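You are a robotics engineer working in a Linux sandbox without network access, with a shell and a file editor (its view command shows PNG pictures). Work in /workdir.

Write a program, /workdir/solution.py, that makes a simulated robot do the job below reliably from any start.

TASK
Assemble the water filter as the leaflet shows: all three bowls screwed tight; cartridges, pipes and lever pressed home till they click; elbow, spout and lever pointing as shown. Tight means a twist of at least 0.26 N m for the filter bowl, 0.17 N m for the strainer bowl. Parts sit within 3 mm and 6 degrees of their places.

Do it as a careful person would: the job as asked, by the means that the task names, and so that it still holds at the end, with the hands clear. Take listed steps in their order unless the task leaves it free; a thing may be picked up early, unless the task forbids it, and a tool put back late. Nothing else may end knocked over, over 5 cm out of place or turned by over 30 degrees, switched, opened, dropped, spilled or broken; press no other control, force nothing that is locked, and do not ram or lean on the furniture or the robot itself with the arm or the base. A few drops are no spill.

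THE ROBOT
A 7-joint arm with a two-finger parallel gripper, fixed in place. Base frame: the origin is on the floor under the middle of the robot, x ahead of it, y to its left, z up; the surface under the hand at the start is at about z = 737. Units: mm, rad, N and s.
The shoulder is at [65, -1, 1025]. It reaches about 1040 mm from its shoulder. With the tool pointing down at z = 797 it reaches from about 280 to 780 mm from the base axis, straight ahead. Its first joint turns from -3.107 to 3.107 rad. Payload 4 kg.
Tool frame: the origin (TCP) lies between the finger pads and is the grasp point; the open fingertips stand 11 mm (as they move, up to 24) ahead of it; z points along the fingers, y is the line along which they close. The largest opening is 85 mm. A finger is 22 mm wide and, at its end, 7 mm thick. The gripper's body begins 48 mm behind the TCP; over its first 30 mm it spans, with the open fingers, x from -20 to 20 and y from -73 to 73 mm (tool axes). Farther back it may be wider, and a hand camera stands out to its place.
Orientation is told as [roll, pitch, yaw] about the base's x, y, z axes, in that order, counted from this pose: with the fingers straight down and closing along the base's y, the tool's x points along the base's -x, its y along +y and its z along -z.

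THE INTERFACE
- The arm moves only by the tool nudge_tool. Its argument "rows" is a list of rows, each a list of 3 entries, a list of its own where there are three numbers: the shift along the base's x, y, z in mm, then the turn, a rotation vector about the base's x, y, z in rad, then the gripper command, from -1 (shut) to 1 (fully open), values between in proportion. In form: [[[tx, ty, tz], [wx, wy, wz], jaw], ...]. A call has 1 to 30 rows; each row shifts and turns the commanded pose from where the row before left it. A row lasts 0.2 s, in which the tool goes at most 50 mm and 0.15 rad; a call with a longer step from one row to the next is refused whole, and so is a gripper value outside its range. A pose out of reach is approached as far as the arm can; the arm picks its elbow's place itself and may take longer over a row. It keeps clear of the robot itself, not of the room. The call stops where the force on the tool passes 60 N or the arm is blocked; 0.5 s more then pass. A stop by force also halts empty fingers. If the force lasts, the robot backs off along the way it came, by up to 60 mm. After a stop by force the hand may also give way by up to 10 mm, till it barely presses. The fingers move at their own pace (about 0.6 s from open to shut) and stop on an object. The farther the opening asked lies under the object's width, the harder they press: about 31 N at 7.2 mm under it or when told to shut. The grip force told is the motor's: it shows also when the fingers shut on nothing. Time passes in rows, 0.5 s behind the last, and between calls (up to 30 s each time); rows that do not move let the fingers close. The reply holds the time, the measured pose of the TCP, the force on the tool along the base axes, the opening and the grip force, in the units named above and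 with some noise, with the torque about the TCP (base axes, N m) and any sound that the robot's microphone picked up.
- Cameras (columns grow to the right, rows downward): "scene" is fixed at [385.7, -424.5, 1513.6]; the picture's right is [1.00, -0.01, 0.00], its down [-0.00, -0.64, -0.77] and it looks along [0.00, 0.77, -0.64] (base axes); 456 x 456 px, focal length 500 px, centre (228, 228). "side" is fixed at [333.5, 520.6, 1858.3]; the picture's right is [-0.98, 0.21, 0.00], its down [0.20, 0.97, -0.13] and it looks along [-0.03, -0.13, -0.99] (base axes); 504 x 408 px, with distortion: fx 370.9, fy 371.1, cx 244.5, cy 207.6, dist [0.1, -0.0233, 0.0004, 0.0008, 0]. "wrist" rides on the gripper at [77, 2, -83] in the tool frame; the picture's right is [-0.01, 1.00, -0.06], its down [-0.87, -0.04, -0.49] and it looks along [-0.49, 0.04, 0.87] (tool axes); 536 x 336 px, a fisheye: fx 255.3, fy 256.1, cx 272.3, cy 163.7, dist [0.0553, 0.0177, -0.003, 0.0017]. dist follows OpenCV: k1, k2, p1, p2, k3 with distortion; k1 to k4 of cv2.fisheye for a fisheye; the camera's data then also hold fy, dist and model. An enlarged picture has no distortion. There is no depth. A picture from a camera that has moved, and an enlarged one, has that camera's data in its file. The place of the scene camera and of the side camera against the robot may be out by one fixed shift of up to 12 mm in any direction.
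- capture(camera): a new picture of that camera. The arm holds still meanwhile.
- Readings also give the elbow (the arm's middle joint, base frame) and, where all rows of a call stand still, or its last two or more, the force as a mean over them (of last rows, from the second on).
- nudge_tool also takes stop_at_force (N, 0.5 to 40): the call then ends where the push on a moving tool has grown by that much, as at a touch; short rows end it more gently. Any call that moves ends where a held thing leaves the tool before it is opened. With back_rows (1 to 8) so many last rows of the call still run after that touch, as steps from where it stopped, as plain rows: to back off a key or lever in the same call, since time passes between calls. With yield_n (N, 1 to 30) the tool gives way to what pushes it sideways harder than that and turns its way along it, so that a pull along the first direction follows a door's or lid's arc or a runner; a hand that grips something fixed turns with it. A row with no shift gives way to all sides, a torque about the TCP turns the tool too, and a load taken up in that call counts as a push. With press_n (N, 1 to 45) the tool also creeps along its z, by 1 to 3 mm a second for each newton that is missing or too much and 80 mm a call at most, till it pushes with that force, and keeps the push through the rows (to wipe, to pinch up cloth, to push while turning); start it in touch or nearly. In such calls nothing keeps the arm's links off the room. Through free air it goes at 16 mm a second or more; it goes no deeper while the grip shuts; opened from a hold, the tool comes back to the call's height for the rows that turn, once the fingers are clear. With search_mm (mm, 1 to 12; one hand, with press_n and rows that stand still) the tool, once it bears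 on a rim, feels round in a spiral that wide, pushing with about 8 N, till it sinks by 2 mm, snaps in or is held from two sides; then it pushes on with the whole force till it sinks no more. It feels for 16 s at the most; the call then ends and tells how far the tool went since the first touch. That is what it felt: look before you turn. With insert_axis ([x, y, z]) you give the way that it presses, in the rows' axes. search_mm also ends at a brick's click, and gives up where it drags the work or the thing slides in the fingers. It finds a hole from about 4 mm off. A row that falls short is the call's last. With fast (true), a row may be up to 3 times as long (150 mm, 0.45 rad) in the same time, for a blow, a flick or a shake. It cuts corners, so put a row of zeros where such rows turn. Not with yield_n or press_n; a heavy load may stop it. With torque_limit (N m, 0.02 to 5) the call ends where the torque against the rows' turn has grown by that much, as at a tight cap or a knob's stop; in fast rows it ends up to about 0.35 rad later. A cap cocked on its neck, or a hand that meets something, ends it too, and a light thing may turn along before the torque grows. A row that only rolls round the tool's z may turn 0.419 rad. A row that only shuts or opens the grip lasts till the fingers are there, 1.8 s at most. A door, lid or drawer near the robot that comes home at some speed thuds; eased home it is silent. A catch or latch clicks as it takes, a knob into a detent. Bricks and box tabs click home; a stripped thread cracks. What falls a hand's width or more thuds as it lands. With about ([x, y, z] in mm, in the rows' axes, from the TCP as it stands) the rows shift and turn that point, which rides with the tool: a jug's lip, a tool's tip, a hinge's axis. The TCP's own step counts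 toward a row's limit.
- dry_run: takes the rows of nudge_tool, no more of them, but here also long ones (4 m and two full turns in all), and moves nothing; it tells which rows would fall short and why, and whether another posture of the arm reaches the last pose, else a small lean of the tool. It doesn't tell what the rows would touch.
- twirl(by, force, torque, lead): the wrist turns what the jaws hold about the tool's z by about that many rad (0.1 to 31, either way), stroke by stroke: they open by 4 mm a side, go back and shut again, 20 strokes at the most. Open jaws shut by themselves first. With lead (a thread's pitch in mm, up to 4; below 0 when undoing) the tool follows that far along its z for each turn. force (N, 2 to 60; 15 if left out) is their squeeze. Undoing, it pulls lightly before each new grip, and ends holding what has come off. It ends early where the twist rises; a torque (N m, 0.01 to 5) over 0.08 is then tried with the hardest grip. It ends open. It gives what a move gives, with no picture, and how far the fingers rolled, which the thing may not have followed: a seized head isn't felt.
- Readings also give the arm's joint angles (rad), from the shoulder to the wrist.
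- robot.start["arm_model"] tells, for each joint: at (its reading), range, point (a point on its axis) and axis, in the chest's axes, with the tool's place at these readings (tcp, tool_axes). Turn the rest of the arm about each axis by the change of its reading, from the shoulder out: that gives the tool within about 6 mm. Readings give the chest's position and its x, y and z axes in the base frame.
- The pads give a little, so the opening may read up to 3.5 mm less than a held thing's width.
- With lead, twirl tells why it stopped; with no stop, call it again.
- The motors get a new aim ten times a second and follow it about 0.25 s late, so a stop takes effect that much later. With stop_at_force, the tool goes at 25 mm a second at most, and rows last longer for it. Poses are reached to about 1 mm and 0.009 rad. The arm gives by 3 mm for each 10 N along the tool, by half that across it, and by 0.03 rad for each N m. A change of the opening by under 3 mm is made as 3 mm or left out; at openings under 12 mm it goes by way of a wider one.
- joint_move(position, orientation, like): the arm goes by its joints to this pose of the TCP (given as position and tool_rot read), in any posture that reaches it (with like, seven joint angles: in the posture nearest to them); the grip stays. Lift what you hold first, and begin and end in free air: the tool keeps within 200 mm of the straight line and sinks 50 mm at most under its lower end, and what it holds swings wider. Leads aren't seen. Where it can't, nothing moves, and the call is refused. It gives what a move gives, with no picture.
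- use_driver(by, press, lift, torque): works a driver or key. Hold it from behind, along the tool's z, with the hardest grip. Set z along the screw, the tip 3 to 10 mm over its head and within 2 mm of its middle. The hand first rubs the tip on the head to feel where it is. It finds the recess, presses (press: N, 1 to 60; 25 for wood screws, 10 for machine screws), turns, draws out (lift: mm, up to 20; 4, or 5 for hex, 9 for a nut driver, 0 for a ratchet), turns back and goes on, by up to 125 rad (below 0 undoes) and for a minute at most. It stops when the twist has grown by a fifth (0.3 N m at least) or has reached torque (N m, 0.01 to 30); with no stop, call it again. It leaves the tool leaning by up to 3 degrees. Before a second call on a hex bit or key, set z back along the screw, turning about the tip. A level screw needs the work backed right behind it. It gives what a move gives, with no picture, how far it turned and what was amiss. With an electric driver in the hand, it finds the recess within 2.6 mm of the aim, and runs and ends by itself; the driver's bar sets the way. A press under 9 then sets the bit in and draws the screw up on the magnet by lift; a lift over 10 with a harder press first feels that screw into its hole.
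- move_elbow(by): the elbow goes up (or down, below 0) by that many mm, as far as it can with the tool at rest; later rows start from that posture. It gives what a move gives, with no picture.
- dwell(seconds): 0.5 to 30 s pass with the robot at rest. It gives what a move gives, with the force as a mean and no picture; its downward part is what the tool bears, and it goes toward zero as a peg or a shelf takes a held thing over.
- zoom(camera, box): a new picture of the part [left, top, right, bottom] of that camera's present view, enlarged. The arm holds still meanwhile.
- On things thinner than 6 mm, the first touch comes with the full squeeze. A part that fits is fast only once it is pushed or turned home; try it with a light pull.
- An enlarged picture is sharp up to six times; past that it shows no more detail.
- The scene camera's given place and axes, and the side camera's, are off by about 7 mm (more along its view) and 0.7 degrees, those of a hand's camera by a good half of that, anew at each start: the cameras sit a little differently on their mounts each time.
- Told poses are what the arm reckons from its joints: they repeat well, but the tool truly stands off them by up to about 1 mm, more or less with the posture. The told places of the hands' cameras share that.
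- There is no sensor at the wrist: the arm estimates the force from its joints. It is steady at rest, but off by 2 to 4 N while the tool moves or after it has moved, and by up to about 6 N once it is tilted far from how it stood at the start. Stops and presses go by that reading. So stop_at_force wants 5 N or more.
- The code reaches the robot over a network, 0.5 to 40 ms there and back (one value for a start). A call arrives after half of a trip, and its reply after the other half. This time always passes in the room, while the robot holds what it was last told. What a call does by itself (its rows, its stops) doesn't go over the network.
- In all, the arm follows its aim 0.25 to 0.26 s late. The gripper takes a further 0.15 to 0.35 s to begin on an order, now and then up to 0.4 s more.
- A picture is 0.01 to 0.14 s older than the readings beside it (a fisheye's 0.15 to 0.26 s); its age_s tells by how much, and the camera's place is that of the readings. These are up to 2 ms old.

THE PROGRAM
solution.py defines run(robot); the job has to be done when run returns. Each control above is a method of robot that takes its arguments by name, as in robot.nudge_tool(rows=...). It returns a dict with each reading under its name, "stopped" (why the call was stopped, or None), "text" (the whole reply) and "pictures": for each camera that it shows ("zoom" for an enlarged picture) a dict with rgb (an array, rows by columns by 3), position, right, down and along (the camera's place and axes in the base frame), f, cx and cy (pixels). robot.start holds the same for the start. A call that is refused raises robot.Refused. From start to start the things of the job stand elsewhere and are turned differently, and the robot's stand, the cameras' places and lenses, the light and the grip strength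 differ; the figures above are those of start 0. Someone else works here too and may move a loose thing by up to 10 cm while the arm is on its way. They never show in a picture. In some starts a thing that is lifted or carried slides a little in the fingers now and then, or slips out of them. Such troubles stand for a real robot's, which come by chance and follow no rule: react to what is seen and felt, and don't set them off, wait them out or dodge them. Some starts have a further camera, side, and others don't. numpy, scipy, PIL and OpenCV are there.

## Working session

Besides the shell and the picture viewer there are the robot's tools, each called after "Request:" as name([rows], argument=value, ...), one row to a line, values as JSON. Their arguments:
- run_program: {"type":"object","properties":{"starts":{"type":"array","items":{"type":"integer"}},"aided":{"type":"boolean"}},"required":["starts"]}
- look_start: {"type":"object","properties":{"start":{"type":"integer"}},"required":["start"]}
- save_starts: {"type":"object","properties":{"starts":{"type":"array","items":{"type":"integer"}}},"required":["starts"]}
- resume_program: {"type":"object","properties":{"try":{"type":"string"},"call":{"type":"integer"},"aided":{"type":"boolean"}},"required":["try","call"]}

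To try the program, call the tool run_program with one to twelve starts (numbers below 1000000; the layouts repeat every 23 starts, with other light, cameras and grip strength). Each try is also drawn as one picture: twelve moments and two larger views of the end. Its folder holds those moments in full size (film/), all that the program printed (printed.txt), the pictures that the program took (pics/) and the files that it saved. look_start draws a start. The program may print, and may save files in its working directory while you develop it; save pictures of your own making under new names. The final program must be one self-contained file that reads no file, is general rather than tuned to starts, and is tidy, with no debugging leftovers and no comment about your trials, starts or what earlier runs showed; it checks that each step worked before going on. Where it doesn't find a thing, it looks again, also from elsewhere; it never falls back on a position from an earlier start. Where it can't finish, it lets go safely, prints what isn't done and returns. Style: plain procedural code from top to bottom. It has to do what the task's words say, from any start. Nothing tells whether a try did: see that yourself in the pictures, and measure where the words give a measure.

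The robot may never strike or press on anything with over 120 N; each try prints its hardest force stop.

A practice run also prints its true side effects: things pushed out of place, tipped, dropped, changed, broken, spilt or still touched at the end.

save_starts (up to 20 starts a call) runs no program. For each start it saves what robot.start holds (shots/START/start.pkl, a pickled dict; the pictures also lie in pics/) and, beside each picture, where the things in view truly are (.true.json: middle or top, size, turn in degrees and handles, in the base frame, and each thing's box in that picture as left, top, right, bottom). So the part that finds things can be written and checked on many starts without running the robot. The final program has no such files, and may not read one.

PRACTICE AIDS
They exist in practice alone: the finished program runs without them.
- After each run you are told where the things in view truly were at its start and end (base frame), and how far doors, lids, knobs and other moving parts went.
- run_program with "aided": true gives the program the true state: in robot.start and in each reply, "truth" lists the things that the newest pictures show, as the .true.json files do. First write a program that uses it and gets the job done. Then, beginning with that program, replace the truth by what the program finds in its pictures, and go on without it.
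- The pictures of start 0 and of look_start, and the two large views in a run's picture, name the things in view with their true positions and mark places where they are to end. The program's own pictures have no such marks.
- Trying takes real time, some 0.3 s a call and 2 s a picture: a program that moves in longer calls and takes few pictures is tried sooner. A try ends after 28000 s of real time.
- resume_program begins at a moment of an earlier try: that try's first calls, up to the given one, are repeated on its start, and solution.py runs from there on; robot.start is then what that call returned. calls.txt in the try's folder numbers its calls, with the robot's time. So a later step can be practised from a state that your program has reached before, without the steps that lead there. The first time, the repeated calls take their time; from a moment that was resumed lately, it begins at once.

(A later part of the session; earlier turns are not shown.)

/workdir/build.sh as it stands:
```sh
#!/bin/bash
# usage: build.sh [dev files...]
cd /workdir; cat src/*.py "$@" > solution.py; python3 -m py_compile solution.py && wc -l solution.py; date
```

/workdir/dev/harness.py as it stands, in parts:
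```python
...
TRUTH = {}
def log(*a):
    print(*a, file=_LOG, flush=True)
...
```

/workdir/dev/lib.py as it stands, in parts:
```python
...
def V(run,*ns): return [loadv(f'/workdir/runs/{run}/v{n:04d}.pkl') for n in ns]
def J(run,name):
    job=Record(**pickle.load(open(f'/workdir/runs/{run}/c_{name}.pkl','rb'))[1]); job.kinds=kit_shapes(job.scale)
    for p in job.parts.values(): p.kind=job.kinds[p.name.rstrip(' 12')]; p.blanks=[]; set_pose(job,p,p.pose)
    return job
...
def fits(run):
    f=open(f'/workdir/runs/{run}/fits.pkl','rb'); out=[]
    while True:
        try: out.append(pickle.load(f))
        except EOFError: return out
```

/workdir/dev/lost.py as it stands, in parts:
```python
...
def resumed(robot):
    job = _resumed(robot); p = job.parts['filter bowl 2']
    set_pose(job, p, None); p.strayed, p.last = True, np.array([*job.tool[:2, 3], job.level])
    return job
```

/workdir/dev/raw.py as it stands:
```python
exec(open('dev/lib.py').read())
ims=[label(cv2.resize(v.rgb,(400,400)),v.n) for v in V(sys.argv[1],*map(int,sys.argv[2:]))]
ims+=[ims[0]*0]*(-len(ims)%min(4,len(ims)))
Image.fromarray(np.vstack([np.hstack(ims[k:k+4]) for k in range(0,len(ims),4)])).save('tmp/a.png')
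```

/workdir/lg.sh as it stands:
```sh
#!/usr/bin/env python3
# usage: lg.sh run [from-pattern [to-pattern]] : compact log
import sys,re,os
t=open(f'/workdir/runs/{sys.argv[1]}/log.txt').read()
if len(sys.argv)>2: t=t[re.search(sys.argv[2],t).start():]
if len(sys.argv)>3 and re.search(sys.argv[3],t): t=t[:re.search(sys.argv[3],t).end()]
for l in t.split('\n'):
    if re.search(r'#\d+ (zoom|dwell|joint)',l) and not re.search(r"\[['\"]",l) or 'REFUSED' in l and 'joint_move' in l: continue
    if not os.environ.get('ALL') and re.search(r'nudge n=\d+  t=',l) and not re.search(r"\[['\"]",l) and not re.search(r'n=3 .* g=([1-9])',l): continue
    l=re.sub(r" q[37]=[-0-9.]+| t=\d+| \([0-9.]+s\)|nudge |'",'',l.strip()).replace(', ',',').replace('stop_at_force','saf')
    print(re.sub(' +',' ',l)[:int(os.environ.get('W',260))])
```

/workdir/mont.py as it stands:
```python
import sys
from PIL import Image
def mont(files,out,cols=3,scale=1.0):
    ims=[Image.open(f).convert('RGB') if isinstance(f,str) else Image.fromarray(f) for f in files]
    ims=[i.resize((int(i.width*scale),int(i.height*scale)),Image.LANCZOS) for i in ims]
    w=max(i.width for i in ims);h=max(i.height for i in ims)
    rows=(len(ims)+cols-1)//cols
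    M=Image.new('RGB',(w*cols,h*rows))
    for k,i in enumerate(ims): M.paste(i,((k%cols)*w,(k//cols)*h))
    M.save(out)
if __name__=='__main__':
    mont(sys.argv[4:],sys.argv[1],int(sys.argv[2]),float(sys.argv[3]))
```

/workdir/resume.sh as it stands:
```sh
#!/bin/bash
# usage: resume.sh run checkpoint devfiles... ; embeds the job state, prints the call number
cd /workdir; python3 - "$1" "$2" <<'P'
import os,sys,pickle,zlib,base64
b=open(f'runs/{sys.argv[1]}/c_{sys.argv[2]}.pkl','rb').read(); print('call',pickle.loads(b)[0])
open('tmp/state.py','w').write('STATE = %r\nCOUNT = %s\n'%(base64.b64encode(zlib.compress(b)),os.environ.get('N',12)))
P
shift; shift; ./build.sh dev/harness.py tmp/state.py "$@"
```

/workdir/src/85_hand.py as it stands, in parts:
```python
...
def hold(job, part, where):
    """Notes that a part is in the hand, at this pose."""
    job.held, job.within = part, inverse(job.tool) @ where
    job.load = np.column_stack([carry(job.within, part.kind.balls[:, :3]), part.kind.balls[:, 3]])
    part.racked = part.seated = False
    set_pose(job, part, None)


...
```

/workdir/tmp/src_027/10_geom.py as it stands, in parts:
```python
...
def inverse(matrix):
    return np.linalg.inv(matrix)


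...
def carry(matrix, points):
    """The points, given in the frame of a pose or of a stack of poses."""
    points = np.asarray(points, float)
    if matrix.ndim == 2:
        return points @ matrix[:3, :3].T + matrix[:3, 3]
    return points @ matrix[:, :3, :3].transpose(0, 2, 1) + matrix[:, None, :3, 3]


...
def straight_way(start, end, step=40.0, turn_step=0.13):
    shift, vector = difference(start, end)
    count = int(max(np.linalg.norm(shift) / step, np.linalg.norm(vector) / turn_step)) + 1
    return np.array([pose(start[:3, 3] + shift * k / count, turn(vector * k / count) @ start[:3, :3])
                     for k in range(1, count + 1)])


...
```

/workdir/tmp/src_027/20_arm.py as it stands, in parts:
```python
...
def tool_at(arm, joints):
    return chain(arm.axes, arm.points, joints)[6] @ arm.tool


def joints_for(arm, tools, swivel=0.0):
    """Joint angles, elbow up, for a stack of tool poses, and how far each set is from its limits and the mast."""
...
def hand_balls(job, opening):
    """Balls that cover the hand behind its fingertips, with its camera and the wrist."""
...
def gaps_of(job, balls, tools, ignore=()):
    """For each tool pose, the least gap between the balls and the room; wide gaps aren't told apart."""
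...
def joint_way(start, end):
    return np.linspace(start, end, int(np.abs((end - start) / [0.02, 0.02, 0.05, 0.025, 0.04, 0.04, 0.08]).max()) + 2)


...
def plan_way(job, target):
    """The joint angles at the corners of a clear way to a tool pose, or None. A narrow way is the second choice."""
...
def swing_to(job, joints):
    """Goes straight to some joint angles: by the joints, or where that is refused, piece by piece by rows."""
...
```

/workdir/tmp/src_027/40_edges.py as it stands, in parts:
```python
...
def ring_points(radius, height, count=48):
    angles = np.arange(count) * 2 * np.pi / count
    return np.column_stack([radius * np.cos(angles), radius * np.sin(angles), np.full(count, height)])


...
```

```bash
cd /workdir && grep -n "def hidden_by_hand" -A16 src/*.py; sed -n 1,26p src/30_camera.py; python dev/show.py 029_70:=465 029_70:=466 029_70:=471 029_70:=474 027_70:=330 027_70:=333 027_70:=336 027_70:=339 029_70:=522 029_70:=525 | tail -1; grep -E "#4(59|6[0-9]|70) " runs/029_start70/log.txt | cut -c1-220
```

```text
src/40_edges.py:59:def hidden_by_hand(view, points):
src/40_edges.py-60-    tip, half = fingertip(view.opening), view.opening / 2
src/40_edges.py-61-    pieces = [((-11, half + 1, tip - 38), (11, half + 9, tip)), ((-11, half + 1, tip - 38), (11, half + 16, tip - 12)),
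src/40_edges.py-62-              ((-20, half + 1, tip - 62), (20, half + 34, tip - 38))]
src/40_edges.py-63-    fingers = [box(view.tool @ pose(axes=turn(Z * side)), *piece) for side in (0, np.pi) for piece in pieces]
src/40_edges.py-64-    body = [box(view.tool, (-20, -68, -90), (20, 68, -52)), cylinder(*carry(view.tool, [-75 * Z, -350 * Z]), 42)]
src/40_edges.py-65-    return blocked(fingers + body + view.arm, view.pose[:3, 3], points, 1.5)
src/40_edges.py-66-
src/40_edges.py-67-
# ---------------------------------------------------------------- the cameras

def camera_pose(picture):
    return pose(picture["position"], frame(picture["along"], picture["right"]))


def fisheye_pixel(lens, ray):
    angle = np.arctan2(np.hypot(ray[0], ray[1]), ray[2])
    bent = angle * np.polyval([*lens["dist"][::-1], 1.0], angle ** 2)
    return np.array([lens["cx"], lens["cy"]]) + bent * unit(ray[:2]) * [lens["f"], lens["fy"]]


def enlarge(job, camera, middle, half):
    """A view of the square round a pixel of a camera."""
    size = np.array(job.lenses[camera]["rgb"].shape[1::-1])
    half = np.clip(half, size.max() / 13, size.min() / 2.4)
    middle = np.clip(middle, half, size - half)
    square = [int(v) for v in np.round([*(middle - half), *(middle + half)])]
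    picture = job.robot.zoom(camera=camera, box=square)["pictures"]["zoom"]
    told = camera_pose(picture)
    elbow, wrist = job.reply["elbow"], carry(job.tool, -job.arm.hand_length * Z)
    arm = [cylinder(job.arm.points[1], elbow, 50), cylinder(elbow, wrist, 48)] if camera == "scene" else []
    return Record(rgb=np.asarray(picture["rgb"], np.uint8), told=told, pose=told @ job.corrections[camera],
                  f=picture["f"], centre=np.array([picture["cx"], picture["cy"]]) - 0.5, tool=job.tool,
                  opening=job.opening, arm=arm, play=1.2 * job.scene_aligned if camera == "scene" else 0.25)

   #459 joint n=0 dq=0.04 dp=[ 0.6 -0.5  0.5] t=983 p=[204.5, 619.5, 980.7] F=[-0.8, -0.2, -2.1] M=[0.11, 0.13, -0.01] w=54.8 g=64.9 q3=-0.04 q7=1.19  (14.1s)
   #460 joint n=0 dq=0.00 dp=[ 0.3 -0.5 -0.5] t=992 p=[440.5, 294.4, 1034.4] F=[-1.3, 0.5, -4.0] M=[0.32, 0.27, -0.33] w=54.8 g=65.0 q3=0.00 q7=-0.57  (14.8s)
   #461 joint n=0 dq=0.00 dp=[-0.5  0.6  0. ] t=993 p=[436.8, 295.4, 976.7] F=[-1.0, -0.7, -2.4] M=[0.11, 0.31, -0.34] w=54.8 g=65.0 q3=-0.00 q7=-0.57  (1.2s)
   #462 dwell n=0 {'seconds': 0.5} t=994 p=[436.9, 295.3, 976.8] F=[-0.8, -0.57, -2.42] M=[0.09, 0.31, -0.29] w=54.8 g=64.5 q3=0.00 q7=-0.57  (1.0s)
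   #463 zoom 
   #464 zoom 
   #465 zoom 
   #466 zoom 
   #467 joint n=0 dq=0.01 dp=[ 0.3 -0.5  0.3] t=1002 p=[437.4, 294.3, 1027.0] F=[-1.1, 0.6, -3.8] M=[0.21, 0.47, -0.28] w=54.8 g=64.7 q3=-0.01 q7=-0.68  (7.0s)
   #468 joint n=0 dq=0.01 dp=[-0.3 -0.3  0.2] t=1006 p=[414.2, 277.1, 991.6] F=[0.9, 0.2, -1.4] M=[0.0, 0.26, 0.02] w=54.8 g=64.7 q3=0.01 q7=-1.87  (6.3s)
   #469 joint n=0 dq=0.14 dp=[-0.3 -0.2  0.4] t=1009 p=[266.7, 300.9, 1064.5] F=[0.3, 1.4, -0.7] M=[-0.15, 0.11, -0.06] w=54.8 g=64.9 q3=-0.14 q7=-2.41  (3.1s)
   #470 dwell n=0 {'seconds': 0.5} t=1010 p=[266.8, 300.9, 1064.2] F=[0.02, 2.12, -1.07] M=[-0.31, 0.01, -0.04] w=54.8 g=64.6 q3=-0.14 q7=-2.42  (1.2s)
```

View /workdir/tmp/a.png

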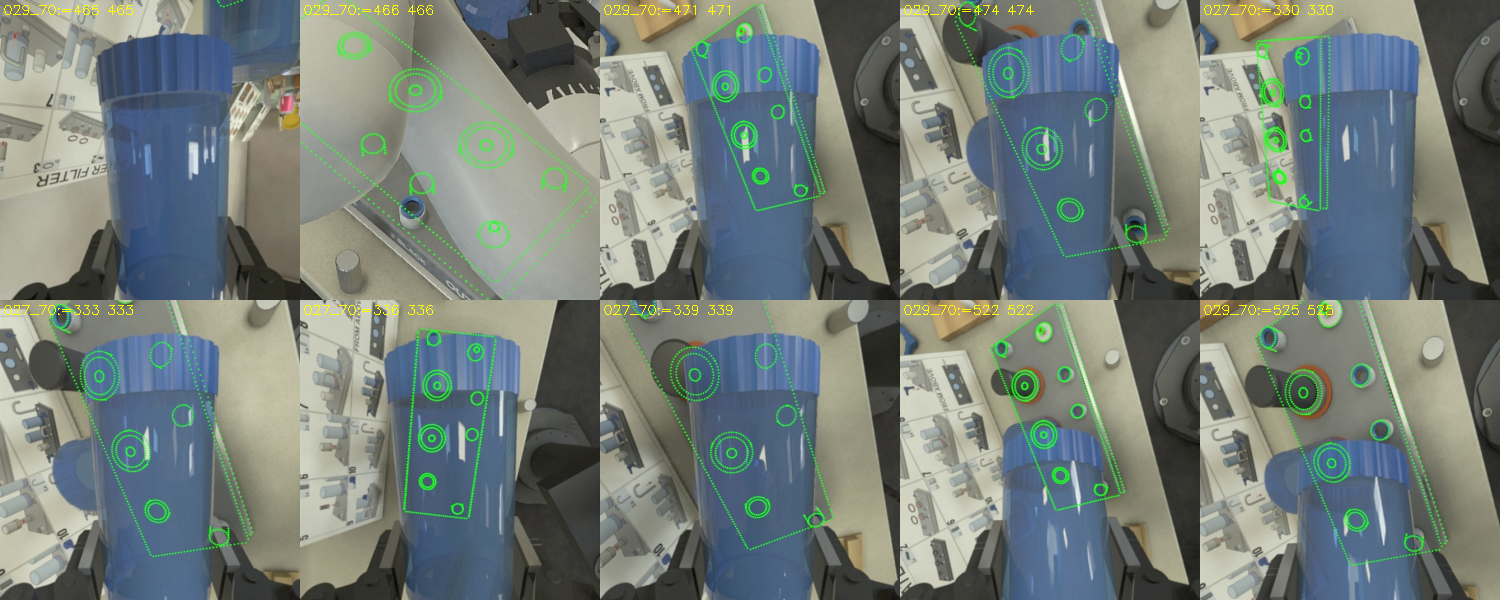

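```bash
cd /workdir && ls runs/029_start70/film; ALL=1 W=200 ./lg.sh 029_start70 'STEP 4' 'checkpoint 5' 2>/dev/null | head -40; awk '/STEP 4/,/#459/' runs/029_start70/log.txt | grep -E "joint|REFUSED" | cut -c1-170
```

```text
00_0s.png
01_34s.png
02_102s.png
03_162s.png
04_210s.png
05_304s.png
06_377s.png
07_554s.png
08_689s.png
09_854s.png
10_1178s.png
11_1289s.png
STEP 4 filter bowl True manifold moved 0.4 mm -0.1 deg
fit fit_near v[409,412] q=0.83 d=[0.5 0.2 0.1] rot=[-0.01,0.0,0.0]
fit fit_near v[409,412] q=0.70 d=[ 2.4 3.2 -0.1] rot=[0.01,-0.01,0.0]
> plan_moves filter bowl 2 [(2.1,tilt 75 w 55,False)] @412
#413 n=3 p=[248.0,634.4,867.6] F=[0.02,1.81,-0.56] M=[-0.21,-0.09,-0.15] w=77.5 g=0.1 
fit reach_for v[416] q=0.83 d=[-0.1 -0.1 -0. ] rot=[0.0,-0.0,-0.01]
#417 n=5 {saf: 9} p=[280.6,638.9,762.5] F=[0.7,1.6,0.6] M=[-0.18,0.08,-0.13] w=77.5 g=0.0 
#418 n=3 p=[280.4,639.5,763.3] F=[0.78,1.74,0.21] M=[-0.27,0.08,-0.27] w=54.8 g=65.1 
#419 n=6 {saf: 12} p=[267.3,648.2,820.7] F=[-0.6,1.5,-1.1] M=[-0.15,-0.14,0.0] w=54.8 g=64.8 
fit see_in_hand v[423,424] q=0.80 d=[-0.1 -0.1 0.3] rot=[0.0,0.0,0.0]
fit see_in_hand v[423,424] q=0.80 d=[-0.1 -0.1 0.4] rot=[0.0,0.0,0.0]
fit see_in_hand v[427,428] q=0.81 d=[ 0.1 -0.1 0. ] rot=[0.0,0.0,-0.0]
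fit see_in_hand v[427,428] q=0.81 d=[ 0. -0.1 -0. ] rot=[0.0,0.0,-0.0]
#429 n=2 {saf: 8} p=[212.2,703.5,767.5] F=[-0.6,1.5,-1.4] M=[-0.12,0.1,0.02] w=54.8 g=64.6 
#430 n=5 {saf: 7} p=[212.3,703.5,763.3] F=[0.5,1.0,-0.1] M=[-0.09,0.26,0.19] w=54.8 g=64.8 
#431 n=3 p=[212.4,703.5,763.3] F=[0.28,1.29,-0.04] M=[-0.09,0.23,0.18] w=77.5 g=0.0 
#432 n=5 p=[212.6,703.4,822.7] F=[0.3,-0.4,-2.7] M=[0.13,0.33,0.21] w=77.5 g=0.2 
> lay_down None @432
#433 n=3 p=[212.0,703.7,823.1] F=[0.19,-0.18,-3.04] M=[0.04,0.2,0.19] w=30.0 g=0.0 
#436 n=3 {saf: 9} p=[140.6,673.1,777.8] F=[-0.7,1.0,0.3] M=[-0.2,0.14,-0.23] w=30.0 g=0.1 
#437 n=21 {saf: 6} p=[151.4,686.4,781.8] F=[-2.3,1.9,0.2] M=[-0.35,-0.13,-0.4] w=30.0 g=0.2 ["stopped in row 5: the force on the tool changed by as much as was asked; the commanded pose now lies on th
#438 n=13 p=[192.9,737.9,803.3] F=[-4.9,-7.4,26.1] M=[-0.24,-0.59,-0.35] w=30.4 g=4.7 
#439 n=5 p=[194.1,734.2,838.2] F=[-1.2,1.7,-0.7] M=[-0.19,0.06,-0.34] w=30.0 g=0.1 
STAGED
== checkpoint 5
   #404 joint n=0 dq=0.03 dp=[-0.2  0.  -0.4] t=854 p=[247.9, 635.0, 1037.1] F=[0.2, 0.2, -0.7] M=[0.07, 0.03, 0.14] w=65.7 g=0.1 q3=-0.03 q7=-0.86  (3.8s)
   #407 joint n=0 dq=0.01 dp=[-0.  -0.  -0.1] t=860 p=[237.0, 655.4, 865.8] F=[-0.2, 1.3, -1.0] M=[-0.03, 0.11, -0.03] w=65.7 g=0.1 q3=0.01 q7=-2.15  (3.3s)
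   #410 joint n=0 dq=0.00 dp=[-0.2 -0.5  0.1] t=866 p=[247.9, 634.4, 867.6] F=[0.0, 1.7, -0.5] M=[-0.2, -0.09, -0.15] w=65.7 g=0.1 q3=-0.00 q7=-0.94  (3.1s)
   #414 joint n=0 dq=0.02 dp=[-0.4  0.  -0.5] t=874 p=[267.5, 647.8, 820.2] F=[-0.5, -0.2, -0.1] M=[-0.14, -0.08, 0.09] w=77.5 g=0.1 q3=-0.02 q7=-0.57  (1.3s)
   #420 joint n=0 dq=0.06 dp=[ 0.1  0.2 -0.5] t=889 p=[212.4, 703.7, 837.7] F=[0.1, 1.7, -2.5] M=[-0.38, 0.16, 0.12] w=54.8 g=64.2 q3=-0.06 q7=1.21  (7.2s)
   #421 joint n=0 dq=0.04 dp=[0.2 0.2 0.2] t=890 p=[212.5, 703.6, 788.4] F=[0.5, 1.6, 0.1] M=[-0.27, 0.29, 0.13] w=54.8 g=64.8 q3=-0.04 q7=1.25  (1.3s)
   #425 joint n=0 dq=0.04 dp=[ 0.1  0.1 -0. ] t=892 p=[212.5, 703.6, 788.0] F=[0.5, 1.6, -0.3] M=[-0.27, 0.27, 0.11] w=54.8 g=64.5 q3=-0.04 q7=1.24  (1.7s)
   #434 joint n=0 dq=0.03 dp=[ 0.1 -0.1  0.4] t=910 p=[141.3, 672.8, 958.3] F=[-2.4, 2.7, -0.1] M=[-0.33, -0.11, -0.52] w=30.0 g=0.0 q3=0.03 q7=-1.61  (5.5s)
   #435 joint n=0 dq=0.01 dp=[-0.5 -0.1 -0.2] t=913 p=[140.5, 672.9, 838.0] F=[0.4, 2.8, 0.6] M=[-0.47, 0.31, -0.18] w=30.0 g=0.1 q3=-0.00 q7=-2.08  (1.3s)
   #440 joint n=0 dq=0.02 dp=[-0.2 -0.4  0.1] t=926 p=[189.0, 700.3, 1025.6] F=[-1.5, 1.8, 0.9] M=[-0.44, 0.0, -0.19] w=30.0 g=0.0 q3=-0.02 q7=-1.02  (2.7s)
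   #443 joint n=0 dq=0.00 dp=[ 0.2 -0.3 -0.2] t=930 p=[198.8, 721.5, 875.2] F=[-0.4, 0.1, -0.3] M=[-0.06, 0.15, 0.16] w=30.0 g=0.0 q3=0.00 q7=-1.17  (2.3s)
   #446 joint n=0 dq=0.03 dp=[ 0.5 -0.3  0.2] t=936 p=[146.0, 733.0, 857.3] F=[0.0, 1.4, 0.6] M=[-0.33, 0.04, -0.08] w=30.0 g=0.0 q3=0.02 q7=-2.49  (3.1s)
   #449 joint n=0 dq=0.01 dp=[-0.5  0.2  0.3] t=944 p=[187.6, 708.6, 867.8] F=[-0.7, 1.3, -0.6] M=[-0.16, -0.08, 0.01] w=30.0 g=0.0 q3=-0.01 q7=-0.43  (3.9s)
   #453 joint n=0 dq=0.02 dp=[-0.7 -0.2  0.4] t=961 p=[228.0, 726.7, 821.0] F=[-0.9, 0.1, -2.2] M=[0.13, 0.27, 0.12] w=77.2 g=0.0 q3=-0.02 q7=1.21  (3.4s)
   #459 joint n=0 dq=0.04 dp=[ 0.6 -0.5  0.5] t=983 p=[204.5, 619.5, 980.7] F=[-0.8, -0.2, -2.1] M=[0.11, 0.13, -0.01] w=54.8 g=64.9 q3=-0.04 q7=1.19  (14.1s)
```

```bash
cd /workdir && sed -n 455,464p runs/029_start70/calls.txt | cut -c1-420; ls runs/029_start70 | grep -v -E "^(v|f)[0-9]"
```

```text
455 961.7 s zoom
456 964.6 s nudge_tool
457 966.4 s nudge_tool
458 969.2 s nudge_tool
459 983.3 s joint_move
460 991.6 s joint_move
461 992.7 s joint_move
462 993.7 s dwell
463 993.7 s zoom
464 993.8 s zoom
c_3.pkl
c_4.pkl
c_5.pkl
calls.txt
film
film.png
fits.pkl
log.txt
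pics
printed.txt
solution.py
```

```bash
cd /workdir && cat > /tmp/q.py <<'EOF'
exec(open('dev/lib.py').read())
run='029_start70'; job=J(run,5); part=job.parts['filter bowl 2']
v455,v463=V(run,455,463); f=[x for x in fits(run) if x[1][0]==463][0]
job.tool=v463.tool; job.opening=54.8; hold(job,part,f[3])
job.joints=joints_for(job.arm,v455.tool[None])[0][0]
way=plan_way(job,v463.tool); print(job.joints); print(way, tool_at(job.arm,way)[:,:3,3])
a=job.joints
for b in way:
    w=joint_way(a,b); T=tool_at(job.arm,w)
    print('hand',gaps_of(job,hand_balls(job,55),T).round(0)[::2]); print('load',gaps_of(job,job.load,T).round(0)[::2]); a=b
print(v463.tool, job.level, job.scale)
print(carry(inverse(job.manifold),carry(v463.tool,hand_balls(job,55)[-6:,:3]))/job.scale)
EOF
python /tmp/q.py; python dev/raw.py 029_start70 463 464 465 466 | tail -1
```

```text
[ 1.29  1.01  0.    1.01 -0.17  0.77  1.22]
[[ 1.28  0.59  0.    1.32 -0.15  0.89  1.21]
 [ 0.03  0.66  0.    1.73 -1.15  1.54 -0.57]
 [ 0.03  0.81  0.    1.73 -1.15  1.54 -0.57]] [[ 203.59  619.6   980.78]
 [ 440.01  295.16 1035.06]
 [ 437.18  295.07  976.86]]
hand [32. 38. 44. 44. 44. 44. 44. 44. 44. 44. 44. 44.]
load [44. 44. 44. 44. 44. 44. 44. 44. 44. 44. 44. 44.]
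hand [44. 44. 44. 44. 44. 44. 44. 44. 44. 44. 44. 44. 44. 44. 44. 44. 44. 44. 44. 44. 44. 44. 44. 44. 44. 44. 44. 44. 44. 44. 44. 44.]
load [44. 44. 44. 44. 44. 44. 44. 44. 44. 38. 37. 38. 41. 44. 44. 44. 44. 44. 44. 44. 40. 32. 28. 26. 24. 25. 28. 34. 41. 44. 44. 44.]
hand [44. 44. 44. 44. 44.]
load [44. 44. 44. 40. 28.]
[[  0.09  -0.93  -0.34 436.9 ]
 [ -0.25  -0.35   0.9  295.3 ]
 [ -0.96   0.    -0.26 976.8 ]
 [  0.     0.     0.     1.  ]] 731.5141073483325 1.0299437514585086
[[149.98 -34.3  310.35]
 [226.34 -35.08 217.64]
 [211.74 -60.28 217.73]
 [197.14 -85.49 217.81]
 [169.83 -33.55 179.26]
 [174.89 -38.94 215.19]]
```

View /workdir/tmp/a.png

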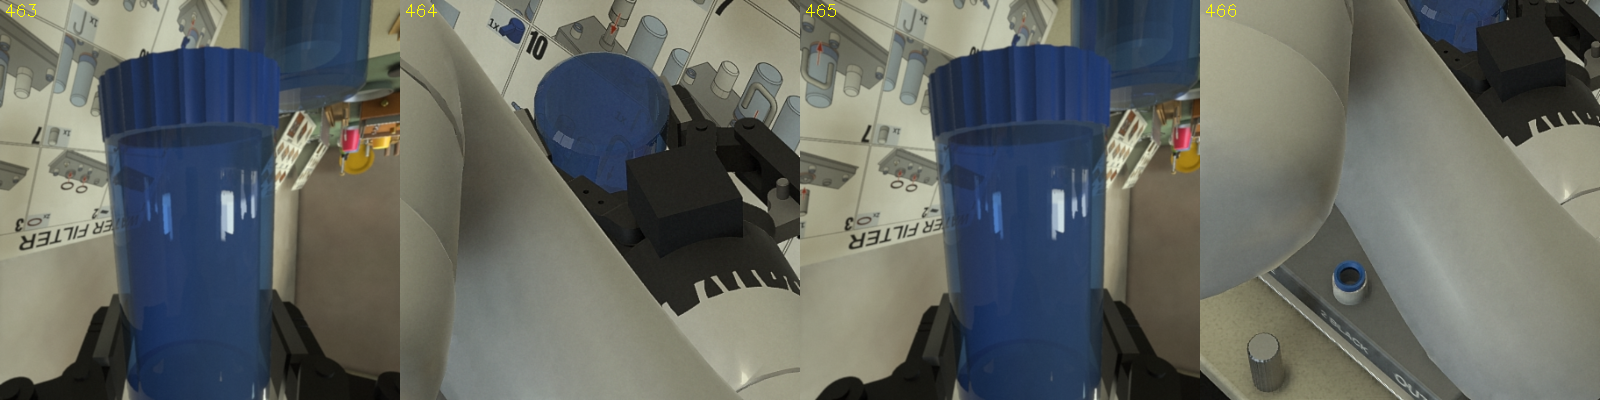

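```bash
cd /workdir && cat > dev/x9.py <<'EOF'
def man(job, tag):
    for cam in ('scene',):
        job.robot.capture(camera=cam)
        for t in TRUTH['last'] or []:
            if 'manifold' in t['name'] or 'filter bowl' in t['name']: log('TRUE', tag, t['name'], t['centre'], t['yaw'], t['tilt'])
def run(robot):
    job = resumed(robot); job.jaw = 2 * 46 / 85 - 1
    man(job, 'start')
    way = np.array([[1.28, 0.59, 0., 1.32, -0.15, 0.89, 1.21], [0.03, 0.66, 0., 1.73, -1.15, 1.54, -0.57], [0.03, 0.81, 0., 1.73, -1.15, 1.54, -0.57]])
    for k in (0, 1, 2, 1, 0):
        swing_to(job, way[k]); log(job.reply['text']); man(job, k)
EOF
./resume.sh 029_start70 5 dev/x9.py
```

```text
call 439
2322 solution.py
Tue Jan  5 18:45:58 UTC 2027
```

Request:
resume_program(try="029_start70", call=458, aided=true)

```text
start 70: the program ran to its end; ended at 997 s after 12 calls; force stops 1, the hardest at 70 N; side effects: none; picture: runs/030_start70/film.png
truly, at the start (base frame, mm): filter manifold middle [365.0, 326.0, 759.0], turned -39.0 degrees; seal ring middle [54.0, 495.0, 747.0], turned -48.0 degrees; seal ring middle [112.0, 430.0, 747.0], turned -48.0 degrees; strainer gauze middle [327.0, 185.0, 754.0], turned 39.0 degrees; white cartridge middle [189.0, 707.0, 748.0], turned -125.0 degrees; black cartridge middle [180.0, 505.0, 748.0], turned 42.0 degrees; filter bowl middle [122.0, 588.0, 760.0], turned 53.0 degrees; filter bowl middle [299.0, 669.0, 760.0], turned -122.0 degrees; strainer bowl middle [504.0, 75.0, 751.0], turned 100.0 degrees; link pipe middle [600.0, 189.0, 769.0], turned 134.0 degrees; inlet elbow middle [730.0, 323.0, 738.0], turned -107.0 degrees; curved spout middle [679.0, 203.0, 816.0], turned -46.0 degrees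; tap lever middle [567.0, 27.0, 742.0], turned 79.0 degrees; leaflet middle [495.0, 474.0, 855.0], turned -40.0 degrees; seal rest middle [83.0, 463.0, 738.0], turned -48.0 degrees
truly, at the end (base frame, mm): filter manifold middle [365.0, 326.0, 759.0], turned -39.0 degrees; seal ring middle [370.0, 352.0, 768.0], turned -41.0 degrees; seal ring middle [435.0, 298.0, 768.0], turned -42.0 degrees; strainer gauze middle [327.0, 185.0, 754.0], turned 39.0 degrees; white cartridge middle [370.0, 352.0, 815.0], turned 117.0 degrees; black cartridge middle [435.0, 298.0, 815.0], turned -120.0 degrees; filter bowl middle [229.0, 798.0, 759.0], turned -130.0 degrees; filter bowl middle [144.0, 656.0, 760.0], turned -125.0 degrees; strainer bowl middle [504.0, 75.0, 751.0], turned 100.0 degrees; link pipe middle [600.0, 189.0, 769.0], turned 134.0 degrees; inlet elbow middle [730.0, 323.0, 738.0], turned -107.0 degrees; curved spout middle [679.0, 203.0, 816.0], turned -46.0 degrees; tap lever middle [567.0, 27.0, 742.0], turned 79.0 degrees; seal rest middle [83.0, 463.0, 738.0], turned -48.0 degrees; wire trivet middle [-15.0, 769.0, 757.0], turned -55.0 degrees; leaflet middle [495.0, 474.0, 855.0], turned -40.0 degrees
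```

```bash
cd /workdir && grep -E "TRUE.*manif|joint " runs/030_start70/log.txt | cut -c1-200; sed -n 4,22p runs/030_start70/log.txt | cut -c1-200
```

```text
TRUE start filter manifold [365.0, 326.0, 759.0] -39.0 0
   #442 joint n=0 dq=0.02 dp=[ 0.1 -0.3 -0.4] t=983 p=[206.5, 619.0, 980.4] F=[-1.2, -0.6, -0.6] M=[0.09, 0.04, 0.03] w=45.9 g=0.1 q3=-0.02 q7=1.20  (1.3s)
joint angles: [1.271, 0.588, -0.017, 1.323, -0.134, 0.883, 1.199]
TRUE 0 filter manifold [365.0, 326.0, 759.0] -39.0 0
   #444 joint n=0 dq=0.02 dp=[ 0.7 -0.2  0.5] t=989 p=[439.2, 294.9, 1035.0] F=[-0.9, 1.2, -3.0] M=[0.07, 0.39, -0.26] w=45.9 g=0.1 q3=0.02 q7=-0.56  (4.3s)
joint angles: [0.044, 0.656, 0.021, 1.73, -1.155, 1.548, -0.565]
TRUE 1 filter manifold [365.0, 326.0, 759.0] -39.0 0
   #446 joint n=0 dq=0.02 dp=[-0.  -0.   0.4] t=990 p=[435.6, 295.0, 976.9] F=[-0.5, 0.8, -1.1] M=[-0.12, 0.22, -0.32] w=45.9 g=0.1 q3=0.02 q7=-0.56  (0.7s)
joint angles: [0.04, 0.81, 0.016, 1.73, -1.155, 1.548, -0.564]
TRUE 2 filter manifold [365.0, 326.0, 759.0] -39.0 0
   #448 joint n=0 dq=0.01 dp=[-0.   0.4  0. ] t=991 p=[438.5, 295.5, 1034.5] F=[-0.9, 0.3, -3.4] M=[0.44, 0.35, -0.35] w=45.9 g=0.1 q3=0.01 q7=-0.57  (0.8s)
joint angles: [0.037, 0.66, 0.009, 1.73, -1.152, 1.545, -0.567]
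TRUE 1 filter manifold [365.0, 326.0, 759.0] -39.0 0
   #450 joint n=0 dq=0.05 dp=[-0.4 -0.  -0.2] t=997 p=[206.0, 619.3, 980.6] F=[-0.3, 1.9, -1.0] M=[-0.29, 0.07, -0.03] w=45.9 g=0.0 q3=-0.05 q7=1.19  (3.9s)
joint angles: [1.251, 0.59, -0.049, 1.321, -0.113, 0.881, 1.189]
TRUE 0 filter manifold [365.0, 326.0, 759.0] -39.0 0
TRUE start filter bowl [229.0, 798.0, 759.0] -130.0 90
TRUE start filter bowl [144.0, 656.0, 760.0] -125.0 90
   #442 joint n=0 dq=0.02 dp=[ 0.1 -0.3 -0.4] t=983 p=[206.5, 619.0, 980.4] F=[-1.2, -0.6, -0.6] M=[0.09, 0.04, 0.03] w=45.9 g=0.1 q3=-0.02 q7=1.20  (1.3s)
clock: 983.2
position: [206.5, 619.0, 980.4]
tool_rot: [0.272, 0.25, -0.693]
wrist_force: [-1.2, -0.6, -0.6]
moment: [0.09, 0.04, 0.03]
width: 45.9
gripper_force: 0.1
joint angles: [1.271, 0.588, -0.017, 1.323, -0.134, 0.883, 1.199]
elbow: [134.0, 222.1, 1375.1]
chest position: [0.1, 0.1, 1024.8]
chest axes: [[1.0, 0.0, 0.0], [0.0, 1.0, 0.0], [0.0, 0.0, 1.0]]
stops so far: 1, the hardest at 70 N
   #443 capture taken
TRUE 0 filter manifold [365.0, 326.0, 759.0] -39.0 0
TRUE 0 filter bowl [229.0, 798.0, 759.0] -130.0 90
TRUE 0 filter bowl [144.0, 656.0, 760.0] -125.0 90
```

```bash
cd /workdir && grep -h REFUSED runs/02[0157]*/log.txt | cut -c1-260 | sort | uniq -c | sort -rn | head; ./resume.sh 027_start70 5 dev/x9.py
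```

```text
    445    REFUSED joint_move it found no way there; nothing moved
call 300
2322 solution.py
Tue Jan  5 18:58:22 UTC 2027
```

Request:
resume_program(try="027_start70", call=316, aided=true)

```text
start 70: the program ran to its end; ended at 701 s after 12 calls; force stops 0; side effects: wf bowl is still touched; picture: runs/031_start70/film.png
truly, at the start (base frame, mm): filter manifold middle [365.0, 326.0, 759.0], turned -39.0 degrees; seal ring middle [54.0, 495.0, 747.0], turned -48.0 degrees; seal ring middle [112.0, 430.0, 747.0], turned -48.0 degrees; strainer gauze middle [327.0, 185.0, 754.0], turned 39.0 degrees; white cartridge middle [189.0, 707.0, 748.0], turned -125.0 degrees; black cartridge middle [180.0, 505.0, 748.0], turned 42.0 degrees; filter bowl middle [122.0, 588.0, 760.0], turned 53.0 degrees; filter bowl middle [299.0, 669.0, 760.0], turned -122.0 degrees; strainer bowl middle [504.0, 75.0, 751.0], turned 100.0 degrees; link pipe middle [600.0, 189.0, 769.0], turned 134.0 degrees; inlet elbow middle [730.0, 323.0, 738.0], turned -107.0 degrees; curved spout middle [679.0, 203.0, 816.0], turned -46.0 degrees; tap lever middle [567.0, 27.0, 742.0], turned 79.0 degrees; leaflet middle [495.0, 474.0, 855.0], turned -40.0 degrees; seal rest middle [83.0, 463.0, 738.0], turned -48.0 degrees
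truly, at the end (base frame, mm): filter manifold middle [357.0, 306.0, 759.0], turned -38.0 degrees; seal ring middle [361.0, 331.0, 768.0], turned -40.0 degrees; seal ring middle [428.0, 279.0, 768.0], turned -41.0 degrees; strainer gauze middle [327.0, 185.0, 754.0], turned 39.0 degrees; white cartridge middle [361.0, 331.0, 815.0], turned -68.0 degrees; black cartridge middle [428.0, 279.0, 815.0], turned -85.0 degrees; filter bowl middle [361.0, 331.0, 826.0], turned 19.0 degrees; filter bowl middle [181.0, 643.0, 978.0], turned -52.0 degrees; strainer bowl middle [504.0, 75.0, 751.0], turned 100.0 degrees; link pipe middle [600.0, 189.0, 769.0], turned 134.0 degrees; inlet elbow middle [730.0, 323.0, 738.0], turned -107.0 degrees; curved spout middle [679.0, 203.0, 816.0], turned -46.0 degrees; tap lever middle [567.0, 27.0, 742.0], turned 79.0 degrees; seal rest middle [83.0, 463.0, 738.0], turned -48.0 degrees; wire trivet middle [-15.0, 769.0, 757.0], turned -55.0 degrees; leaflet middle [495.0, 474.0, 855.0], turned -40.0 degrees
```

```bash
cd /workdir && grep -E "TRUE|joint n" runs/031_start70/log.txt | cut -c1-200
```

```text
TRUE start filter manifold [365.0, 327.0, 759.0] -39.0 0
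TRUE start filter bowl [370.0, 352.0, 826.0] 18.0 0
TRUE start filter bowl [286.0, 677.0, 818.0] -167.0 90
   #303 joint n=0 dq=0.03 dp=[-0.2  0.2 -0.1] t=682 p=[206.2, 619.5, 980.7] F=[0.1, 0.3, -1.8] M=[0.02, 0.05, 0.04] w=55.1 g=64.2 q3=-0.03 q7=1.19  (7.8s)
TRUE 0 filter manifold [365.0, 327.0, 759.0] -39.0 0
TRUE 0 filter bowl [370.0, 352.0, 826.0] 18.0 0
TRUE 0 filter bowl [181.0, 644.0, 978.0] -21.0 91
   #305 joint n=0 dq=0.02 dp=[ 0.4 -0.5  0.3] t=690 p=[438.9, 294.6, 1034.8] F=[-0.3, -0.9, -3.3] M=[0.02, 0.35, -0.12] w=55.1 g=64.6 q3=0.02 q7=-0.56  (14.8s)
TRUE 1 filter manifold [357.0, 306.0, 759.0] -38.0 0
TRUE 1 filter bowl [361.0, 331.0, 826.0] 19.0 0
TRUE 1 filter bowl [443.0, 298.0, 1001.0] -84.0 9
   #307 joint n=0 dq=0.01 dp=[ 0.1 -0.2  0.2] t=691 p=[435.7, 294.8, 976.7] F=[-0.9, 2.1, -3.8] M=[0.09, 0.32, -0.29] w=55.1 g=63.8 q3=0.01 q7=-0.56  (1.3s)
TRUE 2 filter manifold [357.0, 306.0, 759.0] -38.0 0
TRUE 2 filter bowl [361.0, 331.0, 826.0] 19.0 0
TRUE 2 filter bowl [434.0, 298.0, 942.0] -84.0 1
   #309 joint n=0 dq=0.01 dp=[-0.2  0.2  0.4] t=692 p=[438.3, 295.3, 1034.9] F=[-1.3, -0.5, -4.4] M=[0.35, 0.35, -0.25] w=55.1 g=64.6 q3=0.01 q7=-0.57  (1.4s)
TRUE 1 filter manifold [357.0, 306.0, 759.0] -38.0 0
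TRUE 1 filter bowl [361.0, 331.0, 826.0] 19.0 0
TRUE 1 filter bowl [442.0, 298.0, 1001.0] -84.0 9
   #311 joint n=0 dq=0.02 dp=[-0.1 -0.4 -0.1] t=700 p=[206.3, 618.9, 980.7] F=[0.9, 0.4, -0.6] M=[-0.1, -0.01, 0.22] w=54.8 g=64.3 q3=-0.02 q7=1.19  (10.5s)
TRUE 0 filter manifold [357.0, 306.0, 759.0] -38.0 0
TRUE 0 filter bowl [361.0, 331.0, 826.0] 19.0 0
TRUE 0 filter bowl [181.0, 643.0, 978.0] -52.0 91
```

```bash
cd /workdir && cat > /tmp/q.py <<'EOF'
exec(open('dev/lib.py').read())
run='029_start70'; job=J(run,5); part=job.parts['filter bowl 2']
v455,v463=V(run,455,463); f=[x for x in fits(run) if x[1][0]==463][0]
job.tool=v463.tool; job.opening=54.8; hold(job,part,f[3])
a,b=np.array([[1.28, 0.59, 0., 1.32, -0.15, 0.89, 1.21], [0.03, 0.66, 0., 1.73, -1.15, 1.54, -0.57]])
full=np.vstack([ring_points(27.4,h,16) for h in range(0,109,9)])*job.scale; full=np.column_stack([carry(job.within,full),np.zeros(len(full))])
def rep(tag,T):
    print(tag)
    for n,B in (('hand',hand_balls(job,55)),('load',job.load),('full',full)): print('  ',n,gaps_of(job,B,T).round(0))
rep('joint',tool_at(job.arm,np.linspace(a,b,30)))
A,B=tool_at(job.arm,np.array([a,b])); rep('cart',straight_way(A,B,14))
d=b-a; rep('async',tool_at(job.arm,np.array([a+np.clip(d,-t,t) for t in np.linspace(0,1.8,30)])))
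print(tool_at(job.arm,np.linspace(a,b,11))[:,:3,3])
EOF
python /tmp/q.py
```

```text
joint
   hand [44. 44. 44. 44. 44. 44. 44. 44. 44. 44. 44. 44. 44. 44. 44. 44. 44. 44. 44. 44. 44. 44. 44. 44. 44. 44. 44. 44. 44. 44.]
   load [44. 44. 44. 44. 44. 44. 44. 44. 39. 37. 38. 41. 44. 44. 44. 44. 44. 44. 42. 33. 27. 25. 22. 23. 27. 33. 42. 44. 44. 44.]
   full [44. 44. 44. 44. 44. 44. 44. 44. 39. 37. 38. 41. 44. 44. 44. 44. 44. 43. 37. 31. 26. 23. 22. 23. 27. 33. 41. 44. 44. 44.]
cart
   hand [44. 44. 44. 44. 44. 44. 44. 44. 44. 44. 44. 44. 44. 44. 44. 44. 44. 44. 44. 44. 44. 44. 44. 44. 44. 44. 44. 44. 44.]
   load [44. 44. 44. 44. 44. 44. 44. 44. 44. 44. 44. 44. 44. 44. 44. 44. 44. 44. 44. 44. 44. 44. 44. 44. 44. 44. 44. 44. 44.]
   full [44. 44. 44. 44. 44. 44. 44. 44. 44. 44. 44. 44. 44. 44. 44. 44. 44. 44. 44. 44. 44. 44. 44. 44. 44. 44. 44. 44. 44.]
async
   hand [44. 44. 44. 44. 44. 44. 44. 44. 44. 44. 44. 44. 44. 44. 44. 44. 44. 44. 44. 44. 44. 44. 44. 44. 44. 44. 44. 44. 44. 44.]
   load [44. 44. 44. 44. 44. 44. 44. 44. 44. 44. 44. 44. 44. 44. 44. 44. 44. 44. 44. 44. 44. 44. 44. 44. 44. 44. 44. 44. 44. 44.]
   full [44. 44. 44. 44. 44. 44. 44. 44. 44. 44. 44. 44. 44. 44. 44. 44. 44. 44. 44. 44. 44. 44. 44. 44. 44. 44. 44. 44. 44. 44.]
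[[ 206.43  619.32  980.84]
 [ 244.31  575.53  960.01]
 [ 273.06  533.08  945.79]
 [ 294.83  493.91  938.17]
 [ 312.17  459.07  936.98]
 [ 327.65  428.68  941.86]
 [ 343.65  401.99  952.28]
 [ 362.02  377.49  967.56]
 [ 383.92  353.09  986.94]
 [ 409.62  326.42 1009.55]
 [ 438.51  295.13 1034.5 ]]
```

```bash
cd /workdir && cat > /tmp/q.py <<'EOF'
import glob,re,numpy as np
rows=[]
for d in glob.glob('runs/02[157]_*')+glob.glob('runs/029*'):
    T={int(l.split()[0]):float(l.split()[1]) for l in open(d+'/calls.txt') if l[0].isdigit()}
    prev=None
    for l in open(d+'/log.txt'):
        m=re.match(r'   #(\d+) joint .* p=\[(.*?)\] F.* w=(\S+) g=(\S+) q3=(\S+) q7=(\S+)',l)
        if not m: prev=None; continue
        cur=(int(m[1]),np.array(eval(m[2])),float(m[4]),float(m[6]))
        if prev: rows.append((T[cur[0]]-T[prev[0]],abs(cur[3]-prev[3]),np.linalg.norm(cur[1]-prev[1]),cur[2],d[5:],cur[0]))
        prev=cur
import cv2
im=np.full((500,1200,3),255,'u1')
for t,q,p,g,d,n in rows:
    c=(0,0,255) if g>3 else (255,0,0)
    cv2.circle(im,(int(q*100),int(500-t*30)),2,c,-1); cv2.circle(im,(600+int(p*.6),int(500-t*30)),2,c,-1)
    if d.startswith('029') and n==460: cv2.circle(im,(int(q*100),int(500-t*30)),7,(0,160,0),2); cv2.circle(im,(600+int(p*.6),int(500-t*30)),7,(0,160,0),2)
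cv2.imwrite('tmp/a.png',im); print(len(rows))
EOF
python /tmp/q.py
```

```text
1194
```

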